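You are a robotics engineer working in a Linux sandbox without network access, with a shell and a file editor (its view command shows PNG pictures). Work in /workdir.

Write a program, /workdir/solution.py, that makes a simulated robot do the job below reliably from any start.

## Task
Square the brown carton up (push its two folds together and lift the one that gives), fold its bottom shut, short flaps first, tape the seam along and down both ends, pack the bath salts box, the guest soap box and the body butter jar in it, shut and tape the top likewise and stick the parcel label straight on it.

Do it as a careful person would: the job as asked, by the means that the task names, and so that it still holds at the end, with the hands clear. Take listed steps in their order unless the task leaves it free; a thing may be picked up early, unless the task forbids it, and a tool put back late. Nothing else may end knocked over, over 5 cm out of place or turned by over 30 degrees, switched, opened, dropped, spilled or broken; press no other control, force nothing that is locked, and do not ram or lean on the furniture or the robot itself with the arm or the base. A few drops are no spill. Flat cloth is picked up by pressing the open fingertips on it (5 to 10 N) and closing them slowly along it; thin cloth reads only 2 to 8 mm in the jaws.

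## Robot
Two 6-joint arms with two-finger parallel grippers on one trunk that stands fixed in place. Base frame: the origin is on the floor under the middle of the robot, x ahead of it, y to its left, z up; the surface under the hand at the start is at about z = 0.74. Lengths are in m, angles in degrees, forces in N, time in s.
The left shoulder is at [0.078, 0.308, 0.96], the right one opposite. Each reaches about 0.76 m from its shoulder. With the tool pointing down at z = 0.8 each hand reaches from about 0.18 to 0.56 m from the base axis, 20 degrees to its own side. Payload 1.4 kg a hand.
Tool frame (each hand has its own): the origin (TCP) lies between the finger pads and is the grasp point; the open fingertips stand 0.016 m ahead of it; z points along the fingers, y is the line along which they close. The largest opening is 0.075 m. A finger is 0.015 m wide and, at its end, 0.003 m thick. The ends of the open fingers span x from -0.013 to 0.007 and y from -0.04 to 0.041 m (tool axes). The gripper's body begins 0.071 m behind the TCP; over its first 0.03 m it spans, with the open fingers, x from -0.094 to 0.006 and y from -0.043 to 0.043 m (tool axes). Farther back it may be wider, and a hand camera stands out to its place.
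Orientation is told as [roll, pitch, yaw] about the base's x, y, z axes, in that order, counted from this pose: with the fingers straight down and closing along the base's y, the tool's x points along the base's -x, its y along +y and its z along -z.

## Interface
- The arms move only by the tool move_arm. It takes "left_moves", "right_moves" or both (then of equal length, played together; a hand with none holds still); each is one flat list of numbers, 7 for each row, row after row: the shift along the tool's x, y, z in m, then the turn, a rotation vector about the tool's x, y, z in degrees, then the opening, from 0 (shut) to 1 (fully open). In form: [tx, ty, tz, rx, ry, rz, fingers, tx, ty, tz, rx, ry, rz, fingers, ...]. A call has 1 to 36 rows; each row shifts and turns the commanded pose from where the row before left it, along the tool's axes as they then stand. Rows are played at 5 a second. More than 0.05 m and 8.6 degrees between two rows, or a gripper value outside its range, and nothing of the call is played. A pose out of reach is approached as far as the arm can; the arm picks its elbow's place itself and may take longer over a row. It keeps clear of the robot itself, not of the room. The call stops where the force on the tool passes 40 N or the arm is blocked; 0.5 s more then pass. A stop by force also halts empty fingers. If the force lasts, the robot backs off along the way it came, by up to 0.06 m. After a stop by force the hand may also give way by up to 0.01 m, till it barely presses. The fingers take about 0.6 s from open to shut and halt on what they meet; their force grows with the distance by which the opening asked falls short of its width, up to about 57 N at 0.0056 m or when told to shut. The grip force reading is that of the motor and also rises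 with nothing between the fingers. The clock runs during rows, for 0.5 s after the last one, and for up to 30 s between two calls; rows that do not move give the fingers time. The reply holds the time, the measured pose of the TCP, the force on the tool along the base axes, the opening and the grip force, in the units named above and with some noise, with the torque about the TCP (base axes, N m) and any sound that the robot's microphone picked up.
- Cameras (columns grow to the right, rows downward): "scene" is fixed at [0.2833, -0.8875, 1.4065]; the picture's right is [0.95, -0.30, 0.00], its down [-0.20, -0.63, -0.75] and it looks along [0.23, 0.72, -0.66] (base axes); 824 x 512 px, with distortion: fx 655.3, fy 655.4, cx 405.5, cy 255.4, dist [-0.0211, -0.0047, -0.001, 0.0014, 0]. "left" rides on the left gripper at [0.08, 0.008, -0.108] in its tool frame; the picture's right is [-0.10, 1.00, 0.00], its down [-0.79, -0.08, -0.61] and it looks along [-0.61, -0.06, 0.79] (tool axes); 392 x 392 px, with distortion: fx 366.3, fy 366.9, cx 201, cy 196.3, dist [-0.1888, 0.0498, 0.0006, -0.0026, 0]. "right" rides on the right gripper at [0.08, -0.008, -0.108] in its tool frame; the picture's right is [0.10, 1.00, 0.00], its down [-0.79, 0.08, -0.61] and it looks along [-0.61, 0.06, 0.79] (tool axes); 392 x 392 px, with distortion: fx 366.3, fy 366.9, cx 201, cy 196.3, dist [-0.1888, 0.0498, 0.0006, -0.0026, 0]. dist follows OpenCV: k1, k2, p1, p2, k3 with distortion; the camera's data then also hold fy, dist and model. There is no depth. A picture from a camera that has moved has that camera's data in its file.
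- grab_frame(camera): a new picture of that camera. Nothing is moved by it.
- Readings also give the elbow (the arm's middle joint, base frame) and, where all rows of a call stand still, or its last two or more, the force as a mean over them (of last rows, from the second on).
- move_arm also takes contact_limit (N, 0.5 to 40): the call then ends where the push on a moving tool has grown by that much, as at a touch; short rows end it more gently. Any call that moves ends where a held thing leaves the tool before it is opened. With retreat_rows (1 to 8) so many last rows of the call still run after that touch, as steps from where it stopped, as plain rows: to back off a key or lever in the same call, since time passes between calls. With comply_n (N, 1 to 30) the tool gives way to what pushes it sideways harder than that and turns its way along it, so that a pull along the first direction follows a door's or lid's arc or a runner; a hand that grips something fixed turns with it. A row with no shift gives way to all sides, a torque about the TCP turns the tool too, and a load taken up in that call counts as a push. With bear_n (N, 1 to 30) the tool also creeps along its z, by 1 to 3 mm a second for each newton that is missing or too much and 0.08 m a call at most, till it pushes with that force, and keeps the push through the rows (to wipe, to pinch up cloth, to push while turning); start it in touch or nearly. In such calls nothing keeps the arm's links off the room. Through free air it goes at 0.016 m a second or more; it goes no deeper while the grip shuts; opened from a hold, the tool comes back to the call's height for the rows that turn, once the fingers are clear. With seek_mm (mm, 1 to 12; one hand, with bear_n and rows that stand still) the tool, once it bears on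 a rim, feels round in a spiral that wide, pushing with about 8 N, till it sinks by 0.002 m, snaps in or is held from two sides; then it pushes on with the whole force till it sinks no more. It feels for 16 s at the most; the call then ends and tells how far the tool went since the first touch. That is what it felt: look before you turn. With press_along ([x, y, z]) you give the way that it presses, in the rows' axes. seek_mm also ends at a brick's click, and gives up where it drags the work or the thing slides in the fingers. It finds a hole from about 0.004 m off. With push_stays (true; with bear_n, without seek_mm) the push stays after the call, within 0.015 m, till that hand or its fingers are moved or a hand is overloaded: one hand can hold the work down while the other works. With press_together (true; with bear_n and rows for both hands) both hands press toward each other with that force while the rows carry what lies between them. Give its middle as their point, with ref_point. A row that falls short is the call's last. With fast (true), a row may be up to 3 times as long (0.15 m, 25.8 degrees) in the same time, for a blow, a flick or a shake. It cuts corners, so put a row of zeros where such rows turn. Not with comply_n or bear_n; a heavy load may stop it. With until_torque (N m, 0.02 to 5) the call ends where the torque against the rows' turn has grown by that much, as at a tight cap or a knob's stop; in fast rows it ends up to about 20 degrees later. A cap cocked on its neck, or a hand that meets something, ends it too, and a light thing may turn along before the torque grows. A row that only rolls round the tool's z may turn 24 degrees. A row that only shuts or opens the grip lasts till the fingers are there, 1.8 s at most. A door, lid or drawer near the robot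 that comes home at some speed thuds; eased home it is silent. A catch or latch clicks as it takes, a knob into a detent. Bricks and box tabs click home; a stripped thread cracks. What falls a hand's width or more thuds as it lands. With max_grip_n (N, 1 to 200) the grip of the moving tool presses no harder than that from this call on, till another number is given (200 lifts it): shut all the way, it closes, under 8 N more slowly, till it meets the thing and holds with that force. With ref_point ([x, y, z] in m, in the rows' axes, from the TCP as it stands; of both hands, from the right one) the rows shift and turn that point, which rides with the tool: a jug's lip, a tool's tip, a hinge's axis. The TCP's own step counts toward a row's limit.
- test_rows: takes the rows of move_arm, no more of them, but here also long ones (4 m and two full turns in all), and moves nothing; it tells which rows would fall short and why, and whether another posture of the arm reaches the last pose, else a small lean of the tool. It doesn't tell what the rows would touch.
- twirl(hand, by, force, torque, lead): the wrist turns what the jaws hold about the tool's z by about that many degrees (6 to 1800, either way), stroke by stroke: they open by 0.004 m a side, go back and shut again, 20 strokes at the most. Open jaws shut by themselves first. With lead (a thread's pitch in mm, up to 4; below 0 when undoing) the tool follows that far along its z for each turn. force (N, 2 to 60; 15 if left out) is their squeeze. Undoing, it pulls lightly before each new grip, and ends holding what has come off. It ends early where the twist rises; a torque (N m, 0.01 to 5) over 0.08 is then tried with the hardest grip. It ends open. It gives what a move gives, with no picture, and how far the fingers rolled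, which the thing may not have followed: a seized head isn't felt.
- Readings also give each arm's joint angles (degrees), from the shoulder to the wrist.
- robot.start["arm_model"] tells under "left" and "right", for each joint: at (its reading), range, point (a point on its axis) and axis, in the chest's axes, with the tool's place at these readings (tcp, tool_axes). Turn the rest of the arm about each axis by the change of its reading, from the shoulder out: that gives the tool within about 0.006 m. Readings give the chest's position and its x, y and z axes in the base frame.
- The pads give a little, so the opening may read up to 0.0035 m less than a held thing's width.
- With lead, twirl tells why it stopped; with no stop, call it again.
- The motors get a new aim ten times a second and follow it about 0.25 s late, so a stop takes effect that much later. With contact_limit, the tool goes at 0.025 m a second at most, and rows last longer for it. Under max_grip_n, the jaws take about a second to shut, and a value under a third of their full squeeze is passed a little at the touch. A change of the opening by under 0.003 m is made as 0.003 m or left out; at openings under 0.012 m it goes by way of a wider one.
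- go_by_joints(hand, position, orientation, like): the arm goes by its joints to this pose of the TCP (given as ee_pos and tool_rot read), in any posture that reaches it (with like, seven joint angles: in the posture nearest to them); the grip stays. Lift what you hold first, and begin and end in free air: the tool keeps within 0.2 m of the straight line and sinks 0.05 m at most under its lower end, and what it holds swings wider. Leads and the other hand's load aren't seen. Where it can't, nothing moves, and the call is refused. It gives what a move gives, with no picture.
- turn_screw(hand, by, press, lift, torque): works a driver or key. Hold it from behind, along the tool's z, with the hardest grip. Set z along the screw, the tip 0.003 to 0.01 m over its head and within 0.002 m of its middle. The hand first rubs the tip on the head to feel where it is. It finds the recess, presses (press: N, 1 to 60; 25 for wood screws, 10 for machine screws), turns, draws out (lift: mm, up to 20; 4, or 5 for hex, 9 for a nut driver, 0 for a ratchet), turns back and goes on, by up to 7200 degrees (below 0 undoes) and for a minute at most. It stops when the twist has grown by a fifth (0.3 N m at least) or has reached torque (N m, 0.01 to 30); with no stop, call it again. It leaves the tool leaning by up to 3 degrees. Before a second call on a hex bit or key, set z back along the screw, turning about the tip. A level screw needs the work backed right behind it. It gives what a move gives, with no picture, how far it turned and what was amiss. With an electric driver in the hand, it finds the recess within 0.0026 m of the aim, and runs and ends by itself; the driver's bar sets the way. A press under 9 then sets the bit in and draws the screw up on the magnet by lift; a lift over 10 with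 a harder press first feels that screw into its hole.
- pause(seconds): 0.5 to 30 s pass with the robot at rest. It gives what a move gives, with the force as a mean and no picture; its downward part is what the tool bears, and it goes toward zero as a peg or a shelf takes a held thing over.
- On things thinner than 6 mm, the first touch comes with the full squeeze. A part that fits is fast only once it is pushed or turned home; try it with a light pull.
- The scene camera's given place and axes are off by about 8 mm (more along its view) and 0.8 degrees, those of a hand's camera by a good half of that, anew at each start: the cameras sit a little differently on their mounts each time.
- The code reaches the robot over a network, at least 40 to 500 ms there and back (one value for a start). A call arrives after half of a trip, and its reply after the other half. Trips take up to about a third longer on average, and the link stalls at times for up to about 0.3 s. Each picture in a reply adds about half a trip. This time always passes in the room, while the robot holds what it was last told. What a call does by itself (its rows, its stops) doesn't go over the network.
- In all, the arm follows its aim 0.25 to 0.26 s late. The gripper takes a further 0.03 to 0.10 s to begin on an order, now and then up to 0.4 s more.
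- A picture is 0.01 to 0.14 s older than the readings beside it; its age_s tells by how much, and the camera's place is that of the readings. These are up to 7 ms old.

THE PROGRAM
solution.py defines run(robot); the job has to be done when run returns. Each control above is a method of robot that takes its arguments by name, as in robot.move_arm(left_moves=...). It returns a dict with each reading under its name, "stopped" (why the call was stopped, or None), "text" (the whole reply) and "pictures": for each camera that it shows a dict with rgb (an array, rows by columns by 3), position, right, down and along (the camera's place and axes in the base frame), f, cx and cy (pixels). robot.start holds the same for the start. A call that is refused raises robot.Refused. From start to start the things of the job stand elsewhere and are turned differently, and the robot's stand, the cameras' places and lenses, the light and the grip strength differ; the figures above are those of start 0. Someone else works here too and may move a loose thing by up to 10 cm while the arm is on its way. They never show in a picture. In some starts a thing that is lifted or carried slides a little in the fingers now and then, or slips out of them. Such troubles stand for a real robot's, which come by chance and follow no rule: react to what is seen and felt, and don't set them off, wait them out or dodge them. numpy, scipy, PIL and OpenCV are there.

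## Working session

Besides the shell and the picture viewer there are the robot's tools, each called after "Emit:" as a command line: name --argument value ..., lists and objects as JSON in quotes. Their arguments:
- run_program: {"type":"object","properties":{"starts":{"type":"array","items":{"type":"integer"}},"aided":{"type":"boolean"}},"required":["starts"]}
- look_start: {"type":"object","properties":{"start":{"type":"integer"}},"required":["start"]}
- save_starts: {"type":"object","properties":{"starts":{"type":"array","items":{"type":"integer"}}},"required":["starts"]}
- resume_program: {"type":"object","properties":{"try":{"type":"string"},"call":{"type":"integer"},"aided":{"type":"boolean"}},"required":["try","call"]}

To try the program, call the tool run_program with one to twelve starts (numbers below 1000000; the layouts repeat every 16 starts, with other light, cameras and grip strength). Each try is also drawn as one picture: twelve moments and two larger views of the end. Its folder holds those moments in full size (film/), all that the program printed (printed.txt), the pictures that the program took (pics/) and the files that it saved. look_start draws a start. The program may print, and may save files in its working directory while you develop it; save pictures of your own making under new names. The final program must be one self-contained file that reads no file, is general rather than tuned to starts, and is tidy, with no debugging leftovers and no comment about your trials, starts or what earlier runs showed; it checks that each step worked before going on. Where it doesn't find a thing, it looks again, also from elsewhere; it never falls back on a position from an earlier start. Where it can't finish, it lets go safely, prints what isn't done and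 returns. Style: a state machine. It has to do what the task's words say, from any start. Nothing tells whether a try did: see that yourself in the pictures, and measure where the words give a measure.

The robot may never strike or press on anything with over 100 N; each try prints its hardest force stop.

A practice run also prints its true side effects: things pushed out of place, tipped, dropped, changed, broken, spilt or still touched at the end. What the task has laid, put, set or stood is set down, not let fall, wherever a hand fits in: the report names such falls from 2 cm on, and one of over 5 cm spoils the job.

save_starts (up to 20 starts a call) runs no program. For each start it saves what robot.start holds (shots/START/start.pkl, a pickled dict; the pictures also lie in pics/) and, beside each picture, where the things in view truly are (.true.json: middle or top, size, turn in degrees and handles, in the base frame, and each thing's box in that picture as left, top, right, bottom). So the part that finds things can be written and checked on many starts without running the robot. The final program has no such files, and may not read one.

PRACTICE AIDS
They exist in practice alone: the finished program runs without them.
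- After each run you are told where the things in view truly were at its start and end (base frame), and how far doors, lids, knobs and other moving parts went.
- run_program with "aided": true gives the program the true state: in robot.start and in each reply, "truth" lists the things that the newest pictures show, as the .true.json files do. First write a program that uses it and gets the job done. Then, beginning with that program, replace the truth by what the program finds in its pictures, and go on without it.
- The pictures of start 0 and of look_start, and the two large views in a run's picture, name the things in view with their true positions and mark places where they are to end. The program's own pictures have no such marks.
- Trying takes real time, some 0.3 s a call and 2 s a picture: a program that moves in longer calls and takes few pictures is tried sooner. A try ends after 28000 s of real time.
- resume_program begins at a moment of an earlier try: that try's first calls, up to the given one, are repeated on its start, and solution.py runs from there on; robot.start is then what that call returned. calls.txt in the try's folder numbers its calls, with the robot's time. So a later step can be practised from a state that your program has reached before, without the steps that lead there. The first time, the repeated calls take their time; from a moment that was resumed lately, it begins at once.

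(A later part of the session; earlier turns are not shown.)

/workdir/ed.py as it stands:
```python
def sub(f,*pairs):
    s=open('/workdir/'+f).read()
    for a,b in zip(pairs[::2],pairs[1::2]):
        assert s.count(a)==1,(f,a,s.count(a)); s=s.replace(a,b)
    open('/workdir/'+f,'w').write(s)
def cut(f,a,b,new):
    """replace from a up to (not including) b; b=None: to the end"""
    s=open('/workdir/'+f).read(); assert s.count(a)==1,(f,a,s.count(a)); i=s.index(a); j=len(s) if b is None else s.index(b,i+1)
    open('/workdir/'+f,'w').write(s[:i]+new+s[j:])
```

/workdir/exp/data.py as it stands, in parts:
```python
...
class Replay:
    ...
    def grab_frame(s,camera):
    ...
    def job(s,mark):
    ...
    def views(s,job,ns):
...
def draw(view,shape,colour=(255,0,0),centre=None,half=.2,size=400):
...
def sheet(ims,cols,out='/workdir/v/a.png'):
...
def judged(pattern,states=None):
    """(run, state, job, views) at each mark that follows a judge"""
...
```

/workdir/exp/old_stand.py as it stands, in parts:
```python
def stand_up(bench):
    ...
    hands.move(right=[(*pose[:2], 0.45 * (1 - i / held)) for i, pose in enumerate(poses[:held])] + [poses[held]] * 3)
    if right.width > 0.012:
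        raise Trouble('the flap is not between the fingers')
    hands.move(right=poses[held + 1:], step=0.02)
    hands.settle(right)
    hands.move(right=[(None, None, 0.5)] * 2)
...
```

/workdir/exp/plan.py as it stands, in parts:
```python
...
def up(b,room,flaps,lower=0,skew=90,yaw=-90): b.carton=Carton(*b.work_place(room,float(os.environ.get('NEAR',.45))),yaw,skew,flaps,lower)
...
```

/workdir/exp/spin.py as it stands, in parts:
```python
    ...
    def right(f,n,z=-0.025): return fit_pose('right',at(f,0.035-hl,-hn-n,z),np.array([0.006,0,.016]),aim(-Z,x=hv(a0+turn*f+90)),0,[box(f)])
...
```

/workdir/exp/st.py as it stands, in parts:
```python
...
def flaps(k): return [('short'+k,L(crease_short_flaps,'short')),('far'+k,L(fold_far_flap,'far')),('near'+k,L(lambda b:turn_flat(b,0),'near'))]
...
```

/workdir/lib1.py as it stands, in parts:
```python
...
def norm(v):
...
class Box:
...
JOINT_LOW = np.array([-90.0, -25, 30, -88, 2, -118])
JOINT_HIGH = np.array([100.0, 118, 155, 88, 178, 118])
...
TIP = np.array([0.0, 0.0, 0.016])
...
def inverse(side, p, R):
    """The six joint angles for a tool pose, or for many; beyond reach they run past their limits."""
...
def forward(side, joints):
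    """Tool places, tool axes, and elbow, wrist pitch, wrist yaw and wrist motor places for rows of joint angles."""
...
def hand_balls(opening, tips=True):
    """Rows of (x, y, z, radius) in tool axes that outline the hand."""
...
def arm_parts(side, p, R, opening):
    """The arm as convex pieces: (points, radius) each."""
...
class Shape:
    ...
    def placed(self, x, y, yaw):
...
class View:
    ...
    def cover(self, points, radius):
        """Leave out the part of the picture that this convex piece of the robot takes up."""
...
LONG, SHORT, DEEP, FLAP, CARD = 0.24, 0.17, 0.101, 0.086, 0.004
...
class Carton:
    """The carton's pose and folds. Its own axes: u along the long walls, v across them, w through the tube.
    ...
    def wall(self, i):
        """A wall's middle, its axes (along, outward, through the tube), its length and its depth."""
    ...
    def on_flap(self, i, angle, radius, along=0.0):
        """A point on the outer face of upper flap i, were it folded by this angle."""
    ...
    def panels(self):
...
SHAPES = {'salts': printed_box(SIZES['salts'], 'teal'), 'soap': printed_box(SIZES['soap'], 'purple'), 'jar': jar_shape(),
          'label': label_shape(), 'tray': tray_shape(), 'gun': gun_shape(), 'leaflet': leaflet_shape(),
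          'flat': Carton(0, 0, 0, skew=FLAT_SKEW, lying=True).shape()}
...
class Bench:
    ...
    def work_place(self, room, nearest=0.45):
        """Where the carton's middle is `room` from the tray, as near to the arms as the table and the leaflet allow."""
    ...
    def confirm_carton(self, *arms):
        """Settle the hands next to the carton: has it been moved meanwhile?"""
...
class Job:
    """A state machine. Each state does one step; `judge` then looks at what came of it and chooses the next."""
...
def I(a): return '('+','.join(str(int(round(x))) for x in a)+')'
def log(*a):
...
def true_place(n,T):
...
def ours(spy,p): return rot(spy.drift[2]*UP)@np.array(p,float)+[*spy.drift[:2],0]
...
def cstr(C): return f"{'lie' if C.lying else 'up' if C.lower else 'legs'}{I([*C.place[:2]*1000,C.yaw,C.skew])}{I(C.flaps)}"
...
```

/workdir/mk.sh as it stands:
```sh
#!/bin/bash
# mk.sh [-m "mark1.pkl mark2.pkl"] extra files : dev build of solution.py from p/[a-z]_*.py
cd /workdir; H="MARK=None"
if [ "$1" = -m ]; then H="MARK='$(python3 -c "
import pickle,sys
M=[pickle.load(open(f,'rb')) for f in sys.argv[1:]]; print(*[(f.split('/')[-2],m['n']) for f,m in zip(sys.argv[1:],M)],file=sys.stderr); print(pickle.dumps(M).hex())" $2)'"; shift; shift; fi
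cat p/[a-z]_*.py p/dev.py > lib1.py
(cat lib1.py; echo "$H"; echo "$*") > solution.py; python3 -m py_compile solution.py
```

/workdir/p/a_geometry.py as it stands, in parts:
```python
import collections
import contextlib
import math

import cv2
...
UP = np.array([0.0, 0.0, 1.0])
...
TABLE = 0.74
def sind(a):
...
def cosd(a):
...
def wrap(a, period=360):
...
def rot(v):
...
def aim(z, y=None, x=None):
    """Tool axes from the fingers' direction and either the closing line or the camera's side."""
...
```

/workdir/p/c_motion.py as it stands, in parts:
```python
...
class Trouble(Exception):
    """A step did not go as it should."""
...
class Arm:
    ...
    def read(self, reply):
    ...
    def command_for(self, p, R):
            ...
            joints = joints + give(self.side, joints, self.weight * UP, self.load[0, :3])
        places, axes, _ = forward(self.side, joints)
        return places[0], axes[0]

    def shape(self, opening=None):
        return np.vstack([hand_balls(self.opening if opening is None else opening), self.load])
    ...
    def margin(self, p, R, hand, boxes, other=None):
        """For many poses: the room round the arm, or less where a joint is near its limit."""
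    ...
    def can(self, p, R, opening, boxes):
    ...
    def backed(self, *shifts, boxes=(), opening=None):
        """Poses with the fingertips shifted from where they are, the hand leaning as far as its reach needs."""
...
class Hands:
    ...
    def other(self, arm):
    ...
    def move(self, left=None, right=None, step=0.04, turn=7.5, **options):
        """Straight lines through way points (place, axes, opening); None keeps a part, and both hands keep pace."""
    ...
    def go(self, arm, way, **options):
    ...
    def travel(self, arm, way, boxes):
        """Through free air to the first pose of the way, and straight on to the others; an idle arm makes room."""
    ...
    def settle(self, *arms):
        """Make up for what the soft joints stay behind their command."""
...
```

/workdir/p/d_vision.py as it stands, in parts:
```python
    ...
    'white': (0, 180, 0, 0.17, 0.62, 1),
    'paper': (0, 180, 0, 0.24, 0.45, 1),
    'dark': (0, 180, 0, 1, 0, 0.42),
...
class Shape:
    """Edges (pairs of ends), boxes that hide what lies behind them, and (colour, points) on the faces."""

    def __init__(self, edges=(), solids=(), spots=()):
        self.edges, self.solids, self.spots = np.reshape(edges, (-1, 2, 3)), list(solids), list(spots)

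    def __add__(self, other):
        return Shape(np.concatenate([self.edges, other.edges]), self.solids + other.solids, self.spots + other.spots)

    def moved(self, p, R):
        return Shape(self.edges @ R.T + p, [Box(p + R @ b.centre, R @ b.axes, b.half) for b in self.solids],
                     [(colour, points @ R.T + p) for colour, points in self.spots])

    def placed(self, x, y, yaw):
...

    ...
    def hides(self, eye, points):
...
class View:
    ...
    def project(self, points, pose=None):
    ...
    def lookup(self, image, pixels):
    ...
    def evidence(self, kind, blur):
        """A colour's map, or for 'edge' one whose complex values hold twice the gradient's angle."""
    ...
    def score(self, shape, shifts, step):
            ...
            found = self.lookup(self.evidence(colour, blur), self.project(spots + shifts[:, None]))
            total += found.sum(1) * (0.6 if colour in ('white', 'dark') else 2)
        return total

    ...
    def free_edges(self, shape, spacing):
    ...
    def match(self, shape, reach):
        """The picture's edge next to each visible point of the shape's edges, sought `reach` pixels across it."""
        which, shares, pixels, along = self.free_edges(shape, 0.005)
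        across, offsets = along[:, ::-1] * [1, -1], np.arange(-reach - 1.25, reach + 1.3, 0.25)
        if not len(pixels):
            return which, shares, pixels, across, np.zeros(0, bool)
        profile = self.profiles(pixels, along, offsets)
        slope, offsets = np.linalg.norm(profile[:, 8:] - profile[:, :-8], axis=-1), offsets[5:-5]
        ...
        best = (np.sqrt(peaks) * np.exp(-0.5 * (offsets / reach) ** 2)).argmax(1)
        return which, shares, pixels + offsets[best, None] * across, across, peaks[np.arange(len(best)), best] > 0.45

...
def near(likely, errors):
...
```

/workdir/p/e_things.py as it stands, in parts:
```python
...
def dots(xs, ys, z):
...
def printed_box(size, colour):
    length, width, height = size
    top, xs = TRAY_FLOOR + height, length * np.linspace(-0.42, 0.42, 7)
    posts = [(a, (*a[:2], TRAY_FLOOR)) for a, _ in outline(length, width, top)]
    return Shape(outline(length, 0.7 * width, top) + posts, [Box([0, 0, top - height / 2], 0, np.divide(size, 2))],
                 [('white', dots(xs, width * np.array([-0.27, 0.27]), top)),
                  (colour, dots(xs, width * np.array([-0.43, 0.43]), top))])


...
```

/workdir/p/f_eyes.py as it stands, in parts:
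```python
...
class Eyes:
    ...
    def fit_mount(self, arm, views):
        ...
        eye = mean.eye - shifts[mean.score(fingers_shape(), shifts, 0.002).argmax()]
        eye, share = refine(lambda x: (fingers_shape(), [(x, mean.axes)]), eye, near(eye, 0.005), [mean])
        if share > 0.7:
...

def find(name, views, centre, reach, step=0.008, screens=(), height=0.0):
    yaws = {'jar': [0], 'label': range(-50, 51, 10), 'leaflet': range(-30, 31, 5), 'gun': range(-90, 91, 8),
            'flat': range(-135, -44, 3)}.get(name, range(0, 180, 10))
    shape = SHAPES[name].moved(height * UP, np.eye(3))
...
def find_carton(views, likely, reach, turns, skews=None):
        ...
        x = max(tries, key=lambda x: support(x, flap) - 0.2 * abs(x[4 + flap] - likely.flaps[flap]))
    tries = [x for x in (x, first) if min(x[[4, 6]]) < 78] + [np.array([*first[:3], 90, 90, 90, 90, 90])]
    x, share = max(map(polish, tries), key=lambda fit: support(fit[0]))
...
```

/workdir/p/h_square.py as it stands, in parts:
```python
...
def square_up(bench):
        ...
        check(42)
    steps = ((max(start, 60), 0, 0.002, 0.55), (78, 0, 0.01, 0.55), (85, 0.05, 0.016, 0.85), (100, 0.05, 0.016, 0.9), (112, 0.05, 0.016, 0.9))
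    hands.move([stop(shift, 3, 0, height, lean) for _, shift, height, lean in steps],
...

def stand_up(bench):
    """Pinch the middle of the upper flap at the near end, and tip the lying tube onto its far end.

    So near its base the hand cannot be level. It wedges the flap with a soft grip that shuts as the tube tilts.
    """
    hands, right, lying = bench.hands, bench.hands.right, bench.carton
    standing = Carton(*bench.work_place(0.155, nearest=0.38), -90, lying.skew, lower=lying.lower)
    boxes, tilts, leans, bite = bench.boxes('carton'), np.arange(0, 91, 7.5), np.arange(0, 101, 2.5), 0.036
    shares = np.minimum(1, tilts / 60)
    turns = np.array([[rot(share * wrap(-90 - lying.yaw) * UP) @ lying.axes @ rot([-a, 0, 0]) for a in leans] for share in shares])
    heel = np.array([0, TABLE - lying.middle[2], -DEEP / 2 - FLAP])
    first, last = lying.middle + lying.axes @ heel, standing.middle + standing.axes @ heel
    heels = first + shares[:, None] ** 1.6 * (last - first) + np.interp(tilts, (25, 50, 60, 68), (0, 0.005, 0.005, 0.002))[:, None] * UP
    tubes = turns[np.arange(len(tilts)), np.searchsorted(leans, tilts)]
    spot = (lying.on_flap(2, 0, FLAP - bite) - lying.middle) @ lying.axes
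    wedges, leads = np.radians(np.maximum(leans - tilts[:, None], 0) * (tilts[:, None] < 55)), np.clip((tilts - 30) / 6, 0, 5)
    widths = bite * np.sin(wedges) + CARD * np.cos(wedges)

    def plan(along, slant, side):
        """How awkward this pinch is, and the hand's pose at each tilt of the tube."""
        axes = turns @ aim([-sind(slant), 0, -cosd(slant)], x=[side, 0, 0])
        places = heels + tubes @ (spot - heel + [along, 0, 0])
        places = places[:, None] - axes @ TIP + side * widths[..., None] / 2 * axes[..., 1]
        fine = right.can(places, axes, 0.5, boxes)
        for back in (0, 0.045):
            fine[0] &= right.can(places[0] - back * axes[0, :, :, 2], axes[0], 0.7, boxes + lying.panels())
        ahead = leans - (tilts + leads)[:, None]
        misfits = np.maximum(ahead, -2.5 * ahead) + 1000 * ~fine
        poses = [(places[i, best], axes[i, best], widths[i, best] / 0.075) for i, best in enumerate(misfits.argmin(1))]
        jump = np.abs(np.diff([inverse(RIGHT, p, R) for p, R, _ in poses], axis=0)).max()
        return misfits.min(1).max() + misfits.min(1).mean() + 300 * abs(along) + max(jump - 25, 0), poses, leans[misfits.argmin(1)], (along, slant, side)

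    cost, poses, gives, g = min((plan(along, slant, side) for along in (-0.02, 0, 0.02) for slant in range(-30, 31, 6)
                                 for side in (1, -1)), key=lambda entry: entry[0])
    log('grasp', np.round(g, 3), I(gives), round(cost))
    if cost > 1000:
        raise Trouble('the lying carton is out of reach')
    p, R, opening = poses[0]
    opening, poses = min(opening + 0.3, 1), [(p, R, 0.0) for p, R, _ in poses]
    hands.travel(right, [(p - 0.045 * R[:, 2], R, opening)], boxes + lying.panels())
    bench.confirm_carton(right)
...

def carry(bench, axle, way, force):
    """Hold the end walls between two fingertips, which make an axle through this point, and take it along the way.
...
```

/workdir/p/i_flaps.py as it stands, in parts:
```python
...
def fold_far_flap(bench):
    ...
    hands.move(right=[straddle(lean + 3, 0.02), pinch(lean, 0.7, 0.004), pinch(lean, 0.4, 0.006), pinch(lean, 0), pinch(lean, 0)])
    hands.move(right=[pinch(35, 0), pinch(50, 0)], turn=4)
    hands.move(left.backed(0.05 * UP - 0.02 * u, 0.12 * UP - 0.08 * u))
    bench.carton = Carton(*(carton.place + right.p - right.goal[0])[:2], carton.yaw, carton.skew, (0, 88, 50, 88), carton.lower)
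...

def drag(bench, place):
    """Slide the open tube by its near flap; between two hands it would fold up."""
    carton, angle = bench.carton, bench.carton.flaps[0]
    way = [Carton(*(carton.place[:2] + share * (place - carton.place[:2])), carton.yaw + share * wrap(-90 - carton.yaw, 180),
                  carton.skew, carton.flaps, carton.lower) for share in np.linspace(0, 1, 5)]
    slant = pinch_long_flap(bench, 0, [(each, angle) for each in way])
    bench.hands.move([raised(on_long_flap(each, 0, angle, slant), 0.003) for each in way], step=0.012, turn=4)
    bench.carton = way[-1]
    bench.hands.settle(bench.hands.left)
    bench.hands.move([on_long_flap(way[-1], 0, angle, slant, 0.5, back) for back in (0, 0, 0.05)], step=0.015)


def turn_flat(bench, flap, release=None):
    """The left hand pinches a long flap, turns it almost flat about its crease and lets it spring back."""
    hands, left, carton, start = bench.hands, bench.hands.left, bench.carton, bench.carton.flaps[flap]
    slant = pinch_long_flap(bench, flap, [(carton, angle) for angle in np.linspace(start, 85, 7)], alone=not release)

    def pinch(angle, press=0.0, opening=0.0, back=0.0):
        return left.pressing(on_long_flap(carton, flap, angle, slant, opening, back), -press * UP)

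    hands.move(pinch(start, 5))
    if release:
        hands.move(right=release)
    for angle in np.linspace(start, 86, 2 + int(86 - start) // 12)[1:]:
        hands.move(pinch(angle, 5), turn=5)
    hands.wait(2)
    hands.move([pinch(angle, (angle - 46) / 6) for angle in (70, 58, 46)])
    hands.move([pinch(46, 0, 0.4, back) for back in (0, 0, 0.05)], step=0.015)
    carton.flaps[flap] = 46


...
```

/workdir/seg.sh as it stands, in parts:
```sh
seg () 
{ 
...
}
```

```bash
cd /workdir && cat > /tmp/e.py <<'EOF'
from ed import *
cut('p/h_square.py','def stand_up(bench):','def carry(bench','''def stand_up(bench):
    """Pinch the upper flap at the near end, lift the lying tube by it, and tip it onto its far end.

    A hand that cannot be level so near its base wedges the flap with a soft grip, which shuts as the tube tilts.
    """
    hands, lying = bench.hands, bench.carton
    standing = Carton(*bench.work_place(0.155, nearest=0.38), -90, lying.skew, lower=lying.lower)
    boxes, tilts, leans, bite = bench.boxes('carton'), np.arange(0, 91, 7.5), np.arange(0, 101, 2.5), 0.04
    shares = np.minimum(1, tilts / 60)
    turns = np.array([[rot(share * wrap(-90 - lying.yaw) * UP) @ lying.axes @ rot([-a, 0, 0]) for a in leans] for share in shares])
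    heel = np.array([0, TABLE - lying.middle[2], -DEEP / 2 - FLAP])
    first, last = lying.middle + lying.axes @ heel, standing.middle + standing.axes @ heel
    heels = first + shares[:, None] ** 1.6 * (last - first) + np.interp(tilts, (20, 40, 53, 60, 68), (0, 0.02, 0.02, 0.01, 0))[:, None] * UP
    tubes = turns[np.arange(len(tilts)), np.searchsorted(leans, tilts)]
    spot = (lying.on_flap(2, 0, FLAP - bite) - lying.middle) @ lying.axes
    wedges, leads = np.radians(np.maximum(leans - tilts[:, None], 0) * (tilts[:, None] < 55)), np.clip((tilts - 30) / 6, 0, 5)
    widths = bite * np.sin(wedges) + CARD * np.cos(wedges)

    def plan(arm, along, slant, side):
        """How awkward this pinch is, and the hand's pose at each tilt of the tube."""
        axes = turns @ aim([-sind(slant), 0, -cosd(slant)], x=[side, 0, 0])
        places = heels + tubes @ (spot - heel + [along, 0, 0])
        places = places[:, None] - axes @ TIP + side * widths[..., None] / 2 * axes[..., 1]
        fine = arm.can(places, axes, 0.5, boxes)
        for back in (0, 0.05):
            fine[0] &= arm.can(places[0] - back * axes[0, :, :, 2], axes[0], 0.7, boxes + lying.panels())
        ahead = leans - (tilts + leads)[:, None]
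        misfits = np.maximum(ahead, -2.5 * ahead) * np.where(tilts > 60, 0.4, 1)[:, None] + 1000 * ~fine
        poses = [(places[i, best], axes[i, best], widths[i, best] / 0.075) for i, best in enumerate(misfits.argmin(1))]
        jump = np.abs(np.diff([inverse(arm.side, p, R) for p, R, _ in poses], axis=0)).max()
        cost = misfits.min(1).max() + misfits.min(1).mean() + 200 * abs(along) + 0.1 * abs(slant) + max(jump - 25, 0)
        return cost, arm, poses, (arm.name, along, slant, side, I(leans[misfits.argmin(1)]))

    cost, arm, poses, g = min((plan(arm, along, slant, side) for arm in (hands.left, hands.right) for along in (-0.02, 0, 0.02)
                               for slant in range(-48, 49, 8) for side in (1, -1)), key=lambda entry: entry[0])
    log('grasp', g, round(cost))
    if cost > 1000:
        raise Trouble('the lying carton is out of reach')
    p, R, opening = poses[0]
    opening, poses = min(opening + 0.3, 1), [(p, R, 0.0) for p, R, _ in poses]
    hands.travel(arm, [(p - 0.05 * R[:, 2], R, opening)], boxes + lying.panels())
    bench.confirm_carton(arm)
    hands.go(arm, (p, R, opening), step=0.015)
    hands.go(arm, poses[0], max_grip_n=8)
    for pose in poses[1:9]:
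        with contextlib.suppress(Slipped):
            hands.go(arm, pose, step=0.012, max_grip_n=8 if arm.width > 0.012 else 200)
    if not 0.001 < arm.width < 0.012:
        raise Trouble('the flap is not between the fingers')
    hands.go(arm, [(None, None, 0.15)] + [(p, R, 0.3) for p, R, _ in poses[9:]], step=0.006, max_grip_n=200)
    hands.go(arm, arm.backed(0.065 * UP, opening=0.55))
    bench.carton = standing


''')
cut('p/i_flaps.py','def drag(bench, place):','def turn_flat(','''def drag(bench, place):
    """Slide the open tube by a long flap, pinched from above; between two hands it would fold up."""
    hands, carton, boxes = bench.hands, bench.carton, bench.boxes('carton')
    way = [Carton(*(carton.place[:2] + share * (place - carton.place[:2])), carton.yaw + share * wrap(-90 - carton.yaw, 180),
                  carton.skew, carton.flaps, carton.lower) for share in np.linspace(0, 1, 5)]

    def pinch(each, flap, slant, side, opening=0.0, lift=0.0):
        R = each.wall(flap)[1] @ rot([each.flaps[flap], 0, 0]) @ aim([sind(slant), 0, -cosd(slant)], x=[side, 0, 0])
        return each.on_flap(flap, each.flaps[flap], FLAP - 0.03 + lift) - R @ TIP, R, opening

    def ease(choice):
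        arm, *grip = choice
        return min(0.025, *(arm.margin(*pinch(each, *grip, 0, lift)[:2], hand_balls(0.6, False), boxes + each.panels())
                            for each in way[::2] for lift in (0, 0.05))) - 0.0001 * abs(grip[1])

    arm, *grip = max(itertools.product((hands.left, hands.right), (0, 2), range(-45, 46, 15), (1, -1)), key=ease)
    log('drag', arm.name, grip, round(1000 * ease((arm, *grip))))
    hands.travel(arm, [pinch(carton, *grip, 0.6, 0.05)], boxes + carton.panels())
    bench.confirm_carton(arm)
    hands.go(arm, pinch(carton, *grip, 0.6), step=0.015)
    hands.go(arm, (None, None, 0.0), max_grip_n=200)
    if not 0.001 < arm.width < 0.008:
        raise Trouble('the long flap is not between the fingers')
    hands.go(arm, [pinch(each, *grip, 0, 0.003) for each in way], step=0.012, turn=4)
    bench.carton = way[-1]
    hands.settle(arm)
    hands.go(arm, [pinch(way[-1], *grip, 0.6, lift) for lift in (0, 0, 0.05)], step=0.015)


''')
sub('p/a_geometry.py','import contextlib\n','import contextlib\nimport itertools\n')
sub('p/c_motion.py','''        places, axes, _ = forward(self.side, joints)
        return places[0], axes[0]

    def shape''','''        places, axes, _ = forward(self.side, joints.clip(JOINT_LOW, JOINT_HIGH))
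        return places[0], axes[0]

    def shape''')
sub('p/i_flaps.py','''    hands.move(right=[pinch(35, 0), pinch(50, 0)], turn=4)
''','''    if right.width > 0.012:
        raise Trouble('the fingers do not shut on the far flap')
    hands.move(right=[pinch(35, 0), pinch(50, 0)], turn=4)
''')
EOF
python3 /tmp/e.py 2>&1 || PYTHONPATH=. python3 /tmp/e.py; ./mk.sh; python3 -W ignore exp/plan.py stand_up,dragging:0,dragging:1 2>&1 | cut -c1-170
```

```text
stand_up
  0 grasp ('right', 0, -16, 1, '(28,22,18,22,30,40,48,58,65,72,72,72,70)') 36 3s
  1 grasp ('right', 0.02, 24, -1, '(28,20,15,22,30,40,48,58,65,72,80,82,80)') 39 3s
  2 grasp ('right', 0, 0, 1, '(10,10,15,22,30,40,48,58,65,72,75,75,72)') 27 3s
  3 grasp ('right', -0.02, -16, 1, '(22,15,15,22,30,40,48,58,65,70,72,72,72)') 36 3s
  4 grasp ('left', 0, -48, -1, '(20,8,15,22,30,40,48,58,65,72,80,88,82)') 30 3s
  5 grasp ('right', 0, -8, 1, '(30,22,15,22,30,40,48,58,65,72,72,72,70)') 39 3s
  6 grasp ('right', -0.02, -24, 1, '(30,8,15,22,30,40,48,55,55,62,68,70,70)') 46 3s
  7 grasp ('left', 0, -48, -1, '(20,8,15,22,30,40,48,58,65,72,80,80,75)') 29 3s
  8 grasp ('right', 0, -16, 1, '(35,25,18,22,30,40,48,58,65,68,68,68,65)') 46 3s
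  9 grasp ('right', 0.02, 24, -1, '(15,18,18,22,30,40,48,58,65,72,80,82,82)') 25 3s
  10 grasp ('left', -0.02, -48, -1, '(32,8,15,22,30,40,48,58,65,72,80,88,85)') 49 3s
  11 grasp ('right', 0.02, 32, -1, '(30,22,18,22,30,40,48,58,65,72,80,85,82)') 42 3s
  12 grasp ('right', 0.02, 24, -1, '(12,15,15,22,30,40,48,58,65,72,80,82,82)') 22 3s
  13 grasp ('right', 0, 16, -1, '(20,8,15,22,30,40,48,58,65,72,78,78,75)') 30 3s
  14 grasp ('right', -0.02, -16, 1, '(28,20,15,22,30,40,48,58,65,72,72,70,70)') 42 3s
  15 grasp ('right', -0.02, -16, 1, '(28,20,15,22,30,40,48,58,65,72,72,70,70)') 42 3s
dragging:0
Traceback (most recent call last):
  File "/workdir/exp/plan.py", line 70, in <module>
    try: getattr(lib1,name)(b)
         ~~~~~~~~~~~~~~~~~~^^^
  File "/workdir/exp/plan.py", line 51, in <lambda>
    lib1.dragging=lambda b:drag(b,b.work_place(.155))
                           ~~~~^^^^^^^^^^^^^^^^^^^^^^
  File "/workdir/lib1.py", line 1482, in drag
    hands.travel(arm, [pinch(carton, *grip, 0.6, 0.05)], boxes + carton.panels())
    ~~~~~~~~~~~~^^^^^^^^^^^^^^^^^^^^^^^^^^^^^^^^^^^^^^^^^^^^^^^^^^^^^^^^^^^^^^^^^
  File "/workdir/lib1.py", line 456, in travel
    self.go(arm, self.route(arm, way[0], boxes) + way[1:])
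    ~~~~~~~^^^^^^^^^^^^^^^^^^^^^^^^^^^^^^^^^^^^^^^^^^^^^^^
  File "/workdir/lib1.py", line 433, in go
    self.move(**{arm.name: way}, **options)
    ~~~~~~~~~^^^^^^^^^^^^^^^^^^^^^^^^^^^^^^
  File "/workdir/lib1.py", line 405, in move
    legs.append((last, p - last[0], rotvec(last[1].T @ R), opening))
                                    ~~~~~~^^^^^^^^^^^^^^^
  File "/workdir/lib1.py", line 55, in rotvec
    return np.degrees(Rotation.from_matrix(R).as_rotvec())
                      ~~~~~~~~~~~~~~~~~~~~^^^
  File "scipy/spatial/transform/_rotation.pyx", line 1143, in scipy.spatial.transform._rotation.Rotation.from_matrix
ValueError: Non-positive determinant (left-handed or null coordinate frame) in rotation matrix 0: [[ 0.9999 -0.0146  0.0023]
 [-0.0146 -0.9999  0.0046]
 [-0.0022  0.0046  1.    ]].
```

```bash
cd /workdir && cat > /tmp/e.py <<'EOF'
from ed import *
sub('p/i_flaps.py','''        R = each.wall(flap)[1] @ rot([each.flaps[flap], 0, 0]) @ aim([sind(slant), 0, -cosd(slant)], x=[side, 0, 0])
''','''        along, _, outward = (each.wall(flap)[1] @ rot([each.flaps[flap], 0, 0])).T
        R = aim(sind(slant) * along - cosd(slant) * outward, x=side * along)
''')
sub('p/h_square.py','[(p, R, 0.3) for p, R, _ in poses[9:]]','[(p, R, 0.35) for p, R, _ in poses[9:]]')
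EOF
PYTHONPATH=. python3 /tmp/e.py; ./mk.sh; python3 -W ignore exp/plan.py dragging:0,dragging:1 2>&1 | cut -c1-120 | paste - - ; source seg.sh; for s in 4 10 2; do W=150 seg 101_start$s square "(judge|recover)" | grep -A5 -B1 "^gap" | cut -c1-150 | head -8; done
```

```text
dragging:0	  0 drag right [0, -45, 1] 5 1s
  1 drag right [0, -30, -1] -1 0s	  2 drag right [0, -30, 1] 15 0s
  3 drag left [0, 45, -1] 15 2s	  4 drag right [0, -30, 1] 22 1s
  5 drag right [0, -30, 1] 15 1s	  6 drag right [0, -30, 1] 16 1s
  7 drag left [0, 45, -1] 15 2s	  8 drag right [0, -45, 1] 15 1s
  9 #9rslack3-1 drag right [0, -15, -1] -64 2s	  10 drag right [0, -30, 1] 22 0s
  11 drag right [0, -45, 1] 15 1s	  12 #9rslack3-1 drag right [0, -15, -1] -64 2s
  13 #2rslack3-1 #3rslack3-1 #8rslack3-1 drag right [0, -15, -1] -74 1s	  14 drag right [0, -30, -1] -1 1s
  15 drag right [0, -30, -1] -1 0s	dragging:1
  0 #3rslack3-1 #4rslack3-1 #5rslack3-1 drag right [0, -15, -1] -73 2s	  1 #3rslack3-1 #4rslack3-1 #5rslack3-1 #9rslack3-1 drag right [0, -15, -1] -75 2s
  2 drag left [0, 45, -1] 15 2s	  3 drag left [0, 45, -1] 15 2s
  4 drag left [0, 45, -1] 15 2s	  5 drag left [0, 45, -1] 15 2s
  6 drag left [0, 45, -1] 15 2s	  7 drag left [0, 45, -1] 15 2s
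  8 drag left [0, 45, -1] -2 2s	  9 #2rslack3-1 #3rslack3-1 #4rslack3-1 #8rslack3-1 drag right [0, 0, -1] -72 1s
  10 drag left [0, 45, -1] 15 2s	  11 drag left [0, 45, -1] -57 3s
  12 #3rslack3-1 #4rslack3-1 #5rslack3-1 #9rslack3-1 drag right [0, 0, -1] -72 1s	  13 #2rslack3-1 #3rslack3-1 #4rslack3-1 #5rslack3-1 #9rslack3-1 drag right [0, 0, -1] -79 2s
  14 #3rslack3-1 #4rslack3-1 #5rslack3-1 #9rslack3-1 drag right [0, -15, -1] -75 2s	  15 #3rslack3-1 #4rslack3-1 #5rslack3-1 #9rslack3-1 drag right [0, -15, -1] -75 2s
#97 L(384,5,744)e(2,-1,1)f(1,2,8)w0 R(453,-399,757)e(16,-31,-2)f(2,-11,-2)w0 lie(426,-110,-80,2)(0,0,0,0) t-2 z753 
gap 0.00064982384316431
#98 L(384,6,745)e(-6,13,-9)f(-2,5,2)w0 R(452,-362,846)e(11,-25,3)f(1,-9,2)w0 lie(427,-108,-79,39)(0,0,0,0) t-1 z797 
gap 0.004239124014678741
#99 L(383,-1,744)e(-10,41,-18)f(3,3,4)w0 R(440,-303,903)e(12,-78,14)f(-1,-3,0)w0 lie(427,-116,-79,70)(0,0,0,0) t-0 z824 stopped in row 18 (left hand):
PRINT square: stopped in row 18 (left hand): the force on the tool passed its limit at 40 N (the readings are from after the stop); the commanded pose
#100 L(367,1,740)e(-2,3,1)f(-9,13,17)w0 R(436,-401,757)e(16,-24,-2)f(4,-10,-2)w0 lie(411,-114,-81,2)(0,0,0,0) t-2 z752 
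gap -0.0012357398737077863
#101 L(368,0,741)e(-9,15,-10)f(-6,13,13)w0 R(438,-366,847)e(13,-20,5)f(2,-8,1)w0 lie(413,-114,-80,40)(0,0,0,0) t-0 z798 
gap 0.0034116714036919737
#102 L(371,-9,741)e(-10,41,-18)f(0,0,-1)w0 R(426,-307,903)e(12,-73,15)f(-3,-4,-1)w0 lie(415,-127,-81,72)(0,0,0,0) t-0 z826 stopped in row 17 (left han
PRINT square: stopped in row 17 (left hand): the force on the tool passed its limit at 40 N (the readings are from after the stop); the commanded pose
#211 L(525,-35,740)e(15,0,4)f(-1,5,5)w0 R(397,-425,758)e(-3,-24,-4)f(-3,-10,-4)w0 lie(502,-153,-107,2)(0,0,0,0) t-2 z754 
gap 0.00096136836081262
#212 L(526,-34,741)e(13,11,-6)f(4,6,3)w0 R(413,-390,846)e(-7,-21,1)f(-3,-9,1)w0 lie(504,-152,-107,40)(0,0,0,1) t0 z798 
gap 0.004231507806062074
#213 L(505,-73,747)e(4,10,-12)f(-9,6,2)w0 R(448,-274,906)e(-4,-10,14)f(-6,-3,9)w0 lie(489,-192,-104,108)(0,0,0,1) t-0 z830 
#214 L(527,135,937)e(8,2,-10)f(2,0,-2)w0 lie(490,-194,-105,106)(0,0,0,1) t-0 z826 
#215 R(474,-212,859)e(-1,-12,15)f(5,3,10)w0 lie(495,-198,-103,135)(0,0,0,1) t-0 z804 
#217 R(433,-325,962)e(2,1,-4)f(6,3,-1)w0 lie(495,-198,-103,87)(0,0,0,1) t-0 z828 
```

```bash
cd /workdir && cat > /tmp/e.py <<'EOF'
from ed import *
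sub('p/i_flaps.py','(hands.left, hands.right), (0, 2), range(-45, 46, 15)','(hands.left, hands.right), range(4), range(-45, 46, 15)',
 'Slide the open tube by a long flap, pinched','Slide the open tube by a flap, pinched',
 '''        raise Trouble('the long flap is not between the fingers')
    hands.go(arm, [pinch(each''','''        raise Trouble('the flap is not between the fingers')
    hands.go(arm, [pinch(each''',
 '- 0.0001 * abs(grip[1])','- 0.0001 * abs(grip[1]) - 0.003 * (grip[0] % 2)')
sub('p/h_square.py','(78, 0, 0.01, 0.55), (85, 0.05, 0.016, 0.85), (100, 0.05, 0.016, 0.9), (112, 0.05, 0.016, 0.9))','(78, 0, 0.028, 0.55), (85, 0.05, 0.028, 0.85), (100, 0.05, 0.024, 0.9), (112, 0.05, 0.022, 0.9))')
EOF
PYTHONPATH=. python3 /tmp/e.py; ./mk.sh; python3 -W ignore exp/plan.py dragging:0,dragging:1 2>&1 | cut -c1-80 | paste - - - -
```

```text
dragging:0	  0 drag right [1, 30, -1] 19 1s	  1 drag right [1, 30, -1] 19 1s	  2 drag right [1, 30, -1] 19 0s
  3 drag right [1, 30, -1] 19 1s	  4 drag right [0, -30, 1] 22 1s	  5 drag right [1, 30, -1] 19 1s	  6 drag right [1, 30, -1] 19 2s
  7 drag right [1, 30, -1] 19 2s	  8 drag right [1, 30, -1] 19 0s	  9 drag right [1, 30, -1] 19 1s	  10 drag right [0, -30, 1] 22 0s
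  11 drag right [1, 30, -1] 19 1s	  12 drag right [1, 30, -1] 19 1s	  13 drag right [1, 30, -1] 19 2s	  14 drag right [1, 30, -1] 19 2s
  15 drag right [1, 30, -1] 19 1s	dragging:1	  0 drag right [1, 30, -1] 19 1s	  1 drag right [1, 30, -1] 19 1s
  2 drag right [1, 30, -1] 19 1s	  3 drag right [1, 30, -1] 19 1s	  4 drag left [3, -30, 1] 19 2s	  5 drag right [1, 30, -1] 19 1s
  6 drag right [1, 30, -1] 19 1s	  7 drag right [1, 30, -1] 19 1s	  8 drag right [1, 30, -1] 19 1s	  9 drag right [1, 30, -1] 19 1s
  10 drag left [3, -30, 1] 19 2s	  11 drag right [1, 30, -1] 19 1s	  12 drag right [1, 30, -1] 19 1s	  13 drag right [1, 30, -1] 19 1s
  14 drag right [1, 30, -1] 19 1s	  15 drag right [1, 30, -1] 19 1s		
```

```bash
cd /workdir && cat > exp/s2.py <<'EOF'
from data import *
R=Replay('/workdir/runs/101_start2'); job=Job(R); T={}
for o in R.obs:
    for t in o.get('truth') or []: T.setdefault(t['name'],t)
ks=[k for k in sorted(R.file) if k<120]; print([(k,list(R.file[k][1]['pictures'])[0][0]) for k in ks])
print({n:I(true_place(n,T)*[1000,1000,1]) for n in('flat','tray')})
ims=[]
for k in ks:
    cam=list(R.file[k][1]['pictures'])[0]
    if cam=='scene' or k<32:
        R.start['pictures']['scene']=R.file[4][1]['pictures']['scene']
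        o=R.file[k][1]['pictures'][cam]; v=View(R.grab_frame.__func__(type('x',(),dict(file=R.file,n=k))(),cam)['pictures'][cam],*picture_pose(o))
        r=[o for o in R.obs if o['n']<=k and 'left_ee_pos' in o][-1]
        for a in (job.hands.left,job.hands.right):
            a.read(r)
            for pts,rad in arm_parts(a.side,a.p,a.R,1.)[:3 if a.name==cam else 9]: v.cover(pts,rad+.008*(a.name!=cam))
        sh=[]
        for n,c,rr in(('flat',np.array([.45,-.15]),.3),('tray',true_place('tray',T),.2)):
            if n=='flat' and cam=='left': continue
            p,*q=find(n,[v],c,rr,.012); print(k,cam,n,I((p-true_place(n,T))*[1000,1000,1]),np.round(q,2)); sh.append((SHAPES[n].placed(*p),(255,0,0)))
        if len(ims)<6: ims.append(cv2.resize(draw(v,sh),(440,330),interpolation=cv2.INTER_AREA))
sheet(ims,3)
EOF
cd exp && python3 -W ignore s2.py
```

```text
[(4, 's'), (5, 'r'), (6, 'l'), (9, 'l'), (12, 'l'), (16, 'l'), (19, 'l'), (24, 'l'), (27, 'l'), (31, 'l'), (32, 's'), (36, 's'), (37, 'r'), (38, 'l'), (41, 'r'), (44, 'r'), (47, 'r'), (50, 'r'), (53, 'r'), (56, 'r'), (59, 'r'), (62, 'r'), (65, 'r'), (68, 'r'), (71, 'r'), (75, 'r'), (78, 'r'), (82, 'r'), (85, 'r'), (88, 'l'), (91, 'l'), (94, 'l'), (97, 'l'), (100, 'l'), (103, 'l'), (106, 'l'), (109, 'l'), (112, 'l'), (115, 'l'), (116, 's')]
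{'flat': '(509,-158,-108)', 'tray': '(490,100,-90)'}
4 scene flat (-51,248,20) [0.61 1.  ]
4 scene tray (-5,8,90) [0.97 0.75]
5 right flat (14,-2,-3) [0.48 1.  ]
5 right tray (30,-1,178) [1.  0.9]
6 left tray (11,-3,179) [0.89 0.61]
9 left tray (-51,2,179) [0.81 0.56]
12 left tray (-52,2,179) [0.55 0.33]
16 left tray (35,-11,180) [0.51 1.  ]
19 left tray (-13,-12,179) [0.85 0.62]
24 left tray (-9,11,179) [0.76 0.6 ]
27 left tray (-3,2,88) [0.95 0.62]
31 left tray (-36,-15,89) [0.34 1.  ]
32 scene flat (-48,249,19) [0.62 1.  ]
32 scene tray (-5,13,181) [0.96 0.72]
36 scene flat (-50,217,20) [0.55 1.  ]
36 scene tray (-5,8,180) [0.95 0.65]
116 scene flat (-5,5,0) [0.88 1.  ]
116 scene tray (-7,14,181) [0.97 0.69]
```

View /workdir/v/a.png

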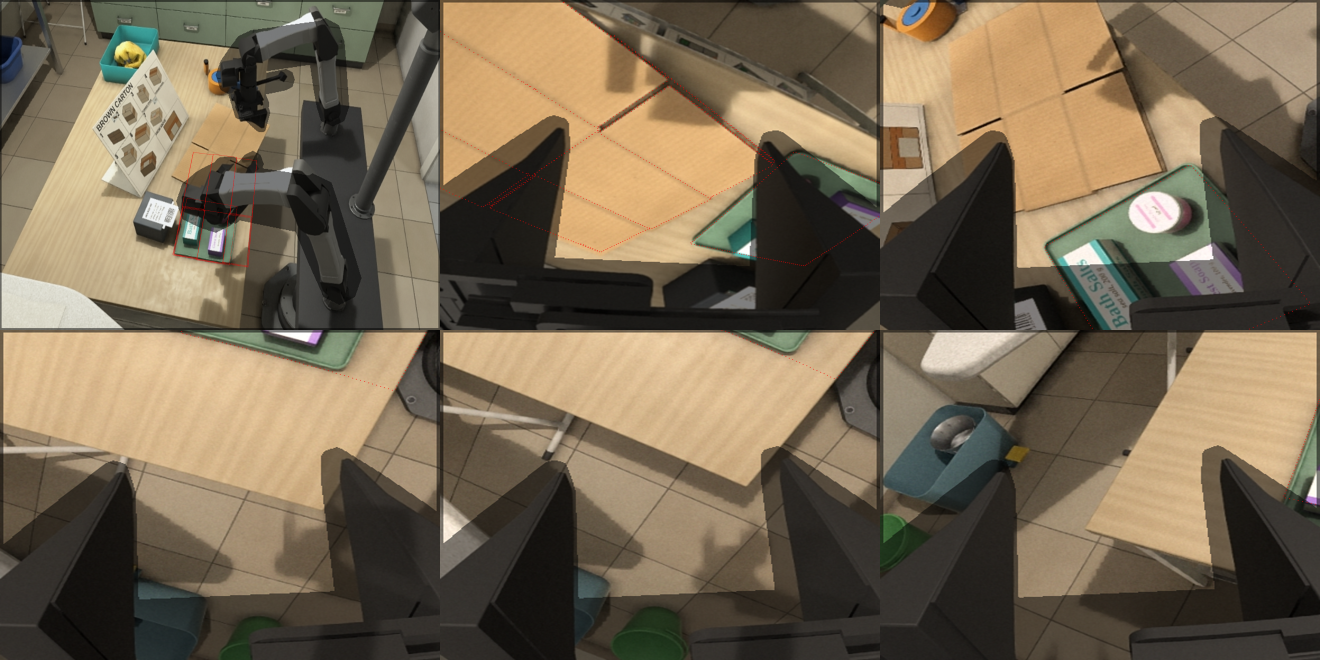

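```bash
cd /workdir && cat > /tmp/e.py <<'EOF'
from ed import *
sub('p/d_vision.py',
'''        which, shares, pixels, along = self.free_edges(shape, 0.005)
        across, offsets = along[:, ::-1] * [1, -1], np.arange(-reach - 1.25, reach + 1.3, 0.25)
''','''        which, shares, pixels, along = self.free_edges(shape, 0.005)
        zoom = np.clip(0.33 / norm(shape.edges.mean((0, 1)) - self.eye), 1, 2.5)
        reach = round(4 * zoom * reach) / 4
        across, offsets = along[:, ::-1] * [1, -1], np.arange(-reach - 1.25, reach + 1.3, 0.25)
''',
'pixels + offsets[best, None] * across, across, peaks','pixels + offsets[best, None] * across, across / zoom, peaks',
'sought `reach` pixels across it."""','sought `reach` pixels across it, or more when near."""',
"""    'paper':""","""    'print': (0, 180, 0, 0.17, 0.3, 1),
    'paper':""",
'''            total += found.sum(1) * (0.6 if colour in ('white', 'dark') else 2)
''','''            total += found.sum(1) * (0.6 if colour in ('white', 'print', 'dark') else 2)
        for colour, spots in shape.gaps:
            spots = spots[~shape.hides(self.eye, spots)]
            total -= 4 * self.lookup(self.evidence(colour, blur), self.project(spots + shifts[:, None])).clip(min=0).sum(1)
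''',
'''    """Edges (pairs of ends), boxes that hide what lies behind them, and (colour, points) on the faces."""

    def __init__(self, edges=(), solids=(), spots=()):
        self.edges, self.solids, self.spots = np.reshape(edges, (-1, 2, 3)), list(solids), list(spots)

    def __add__(self, other):
        return Shape(np.concatenate([self.edges, other.edges]), self.solids + other.solids, self.spots + other.spots)

    def moved(self, p, R):
        return Shape(self.edges @ R.T + p, [Box(p + R @ b.centre, R @ b.axes, b.half) for b in self.solids],
                     [(colour, points @ R.T + p) for colour, points in self.spots])
''','''    """Edges (pairs of ends), boxes that hide what lies behind them, and (colour, points) where a colour is and is not."""

    def __init__(self, edges=(), solids=(), spots=(), gaps=()):
        self.edges, self.solids, self.spots, self.gaps = np.reshape(edges, (-1, 2, 3)), list(solids), list(spots), list(gaps)

    def __add__(self, other):
        return Shape(np.concatenate([self.edges, other.edges]), self.solids + other.solids, self.spots + other.spots,
                     self.gaps + other.gaps)

    def moved(self, p, R):
        return Shape(self.edges @ R.T + p, [Box(p + R @ b.centre, R @ b.axes, b.half) for b in self.solids],
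                     *([(colour, points @ R.T + p) for colour, points in marks] for marks in (self.spots, self.gaps)))
''')
sub('p/e_things.py','''                 [('white', dots(xs, width * np.array([-0.27, 0.27]), top)),
                  (colour, dots(xs, width * np.array([-0.43, 0.43]), top))])
''','''                 [('print', dots(xs, width * np.array([-0.27, 0.27]), top)), (colour, dots(xs, stripes, top))],
                 [(colour, dots(np.outer((-1, 1), length / 2 + np.array([0.008, 0.016, 0.024])).ravel(), stripes, top))])
''','''    top, xs = TRAY_FLOOR + height, length * np.linspace(-0.42, 0.42, 7)
''','''    top, xs, stripes = TRAY_FLOOR + height, length * np.linspace(-0.42, 0.42, 7), width * np.array([-0.43, 0.43])
''')
sub('p/f_eyes.py','near(eye, 0.005), [mean])','near(eye, 0.005), [mean], (2, 1.2, 0.8, 0.8))',
'if min(x[[4, 6]]) < 78]','if min(x[[4, 6]]) < 62]')
EOF
PYTHONPATH=. python3 /tmp/e.py; ./mk.sh; cat > exp/cf.py <<'EOF'
"""item fits in all SEE / CONFIRM views of some runs"""
from data import *
for pat in sys.argv[1:]:
  for d in sorted(glob.glob('/workdir/runs/'+pat)):
    R=Replay(d); ms=sorted(glob.glob(d+'/mark_*-*.pkl')); ns=[int(m.split('mark_')[-1][:4]) for m in ms]+[10**6]; out=[]
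    for m,a,b in zip(ms,ns,ns[1:]):
        if not m.endswith('pack.pkl'): continue
        job=R.job(m); R.drift=job.hands.robot.drift; name=job.to_pack[0]; ks=[k for k in sorted(R.file) if a<k<=b]; groups=[]
        for k in ks:
            if groups and k==groups[-1][-1]+1: groups[-1].append(k)
            else: groups.append([k])
        for g in groups:
            if len(g)<2: continue
            g=g[:3 if list(R.file[g[min(2,len(g)-1)]][1]['pictures'])!=['scene'] else 2]
            T={t['name']:t for o in R.obs if o['n']<=g[-1] for t in o.get('truth') or []}
            t=true_place(name,T); t=np.array([*ours(R,[*t[:2],0])[:2],t[2]+R.drift[2]])
            p,*q=find(name,R.views(job,g),t+[.003,.004,0],.11,screens=job.bench.carton.panels())
            out.append(f"{name}{len(g)}{I([*(p-t)[:2]*1000,0 if name=='jar' else wrap(p[2]-t[2],180)])}{I(np.array(q)*100)}")
    print(d[14:],*out)
EOF
cd exp; python3 -W ignore cf.py 101_start13 100_start9
```

```text
101_start13 jar3(-2,-2,0)(67,78) jar2(6,1,0)(94,94) soap3(2,0,5)(59,77) soap2(3,2,-1)(90,100) salts3(0,0,-1)(95,95) salts2(-6,4,4)(64,64) salts3(2,0,-1)(70,79) salts3(3,-2,3)(51,77) salts3(3,2,3)(50,72) salts3(2,0,0)(84,79) salts2(3,-5,0)(70,100) salts3(3,0,-6)(56,68) salts2(2,2,0)(91,100)
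100_start9 jar3(0,-1,0)(86,83) jar2(0,-1,0)(100,72) soap3(-1,1,0)(97,97) soap2(-1,4,0)(88,89) salts3(-1,0,0)(82,82) salts2(3,-1,0)(100,53)
```

```bash
cd /workdir && cat > /tmp/e.py <<'EOF'
from ed import *
sub('p/d_vision.py','''            spots = spots[~shape.hides(self.eye, spots)]
            total -= 4''','''            spots = spots[~shape.hides(self.eye, spots + 0.3 * (spots - self.eye))]
            total -= 4''')
sub('p/f_eyes.py',".get(name, range(0, 180, 10))",".get(name, range(0, 180, 5))","def find(name, views, centre, reach, step=0.008,","def find(name, views, centre, reach, step=0.006,")
EOF
PYTHONPATH=. python3 /tmp/e.py; ./mk.sh; cd exp; time python3 -W ignore cf.py 101_start13 100_start9
cat > cs.py <<'EOF'
"""carton fits at the judged marks"""
from data import *
ims=[]
for run,n,name,job,V in judged(sys.argv[1],sys.argv[2].split(',')):
    c=job.bench.carton; like=Carton(*(c.place[:2]+[.01,-.01]),c.yaw+3,90,[90]*4,c.lower)
    f,s,sh=find_carton(V,like,.11,range(-24,25,6)); print(run,n,name,cstr(f),round(s),round(sh,2),[round(v.support(f.shape())) for v in V],[len(v.free_edges(f.shape(),.008)[0]) for v in V])
    if len(ims)<6: ims+=[draw(v,f.shape(),centre=f.middle,half=.2,size=420) for v in V]
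sheet(ims,3)
EOF
python3 -W ignore cs.py 101_start13 shift,turn_over,spin
```

```text
101_start13 jar3(-2,-2,0)(67,78) jar2(6,1,0)(97,94) soap3(-1,-1,-1)(80,88) soap2(3,2,-1)(90,100) salts3(0,0,-1)(95,95) salts2(-3,6,1)(83,100) salts3(2,0,-1)(65,79) salts3(3,-2,3)(50,77) salts3(2,4,0)(42,72) salts3(2,0,0)(84,79) salts2(2,1,0)(91,100) salts3(-2,4,-2)(59,89) salts2(2,2,0)(91,100)
100_start9 jar3(0,-1,0)(88,83) jar2(0,-1,0)(100,72) soap3(-1,1,0)(97,97) soap2(-1,4,0)(88,89) salts3(-1,0,0)(82,82) salts2(3,-1,0)(100,53)
101_start13 348 spin legs(494,-259,-90,91)(90,90,90,90) 192 0.55 [151, 39, 2] [517, 323, 384]
101_start13 368 spin legs(512,-316,-13,89)(90,90,90,90) 270 0.57 [182, 19, 69] [566, 288, 344]
101_start13 400 shift legs(517,-306,-96,91)(90,90,90,90) 216 0.54 [160, 80, -24] [519, 342, 452]
101_start13 512 turn_over legs(497,-258,-92,90)(90,90,90,90) 212 0.56 [179, 75, -42] [513, 299, 348]
real	0m12.118s
user	0m21.110s
sys	0m0.228s
```

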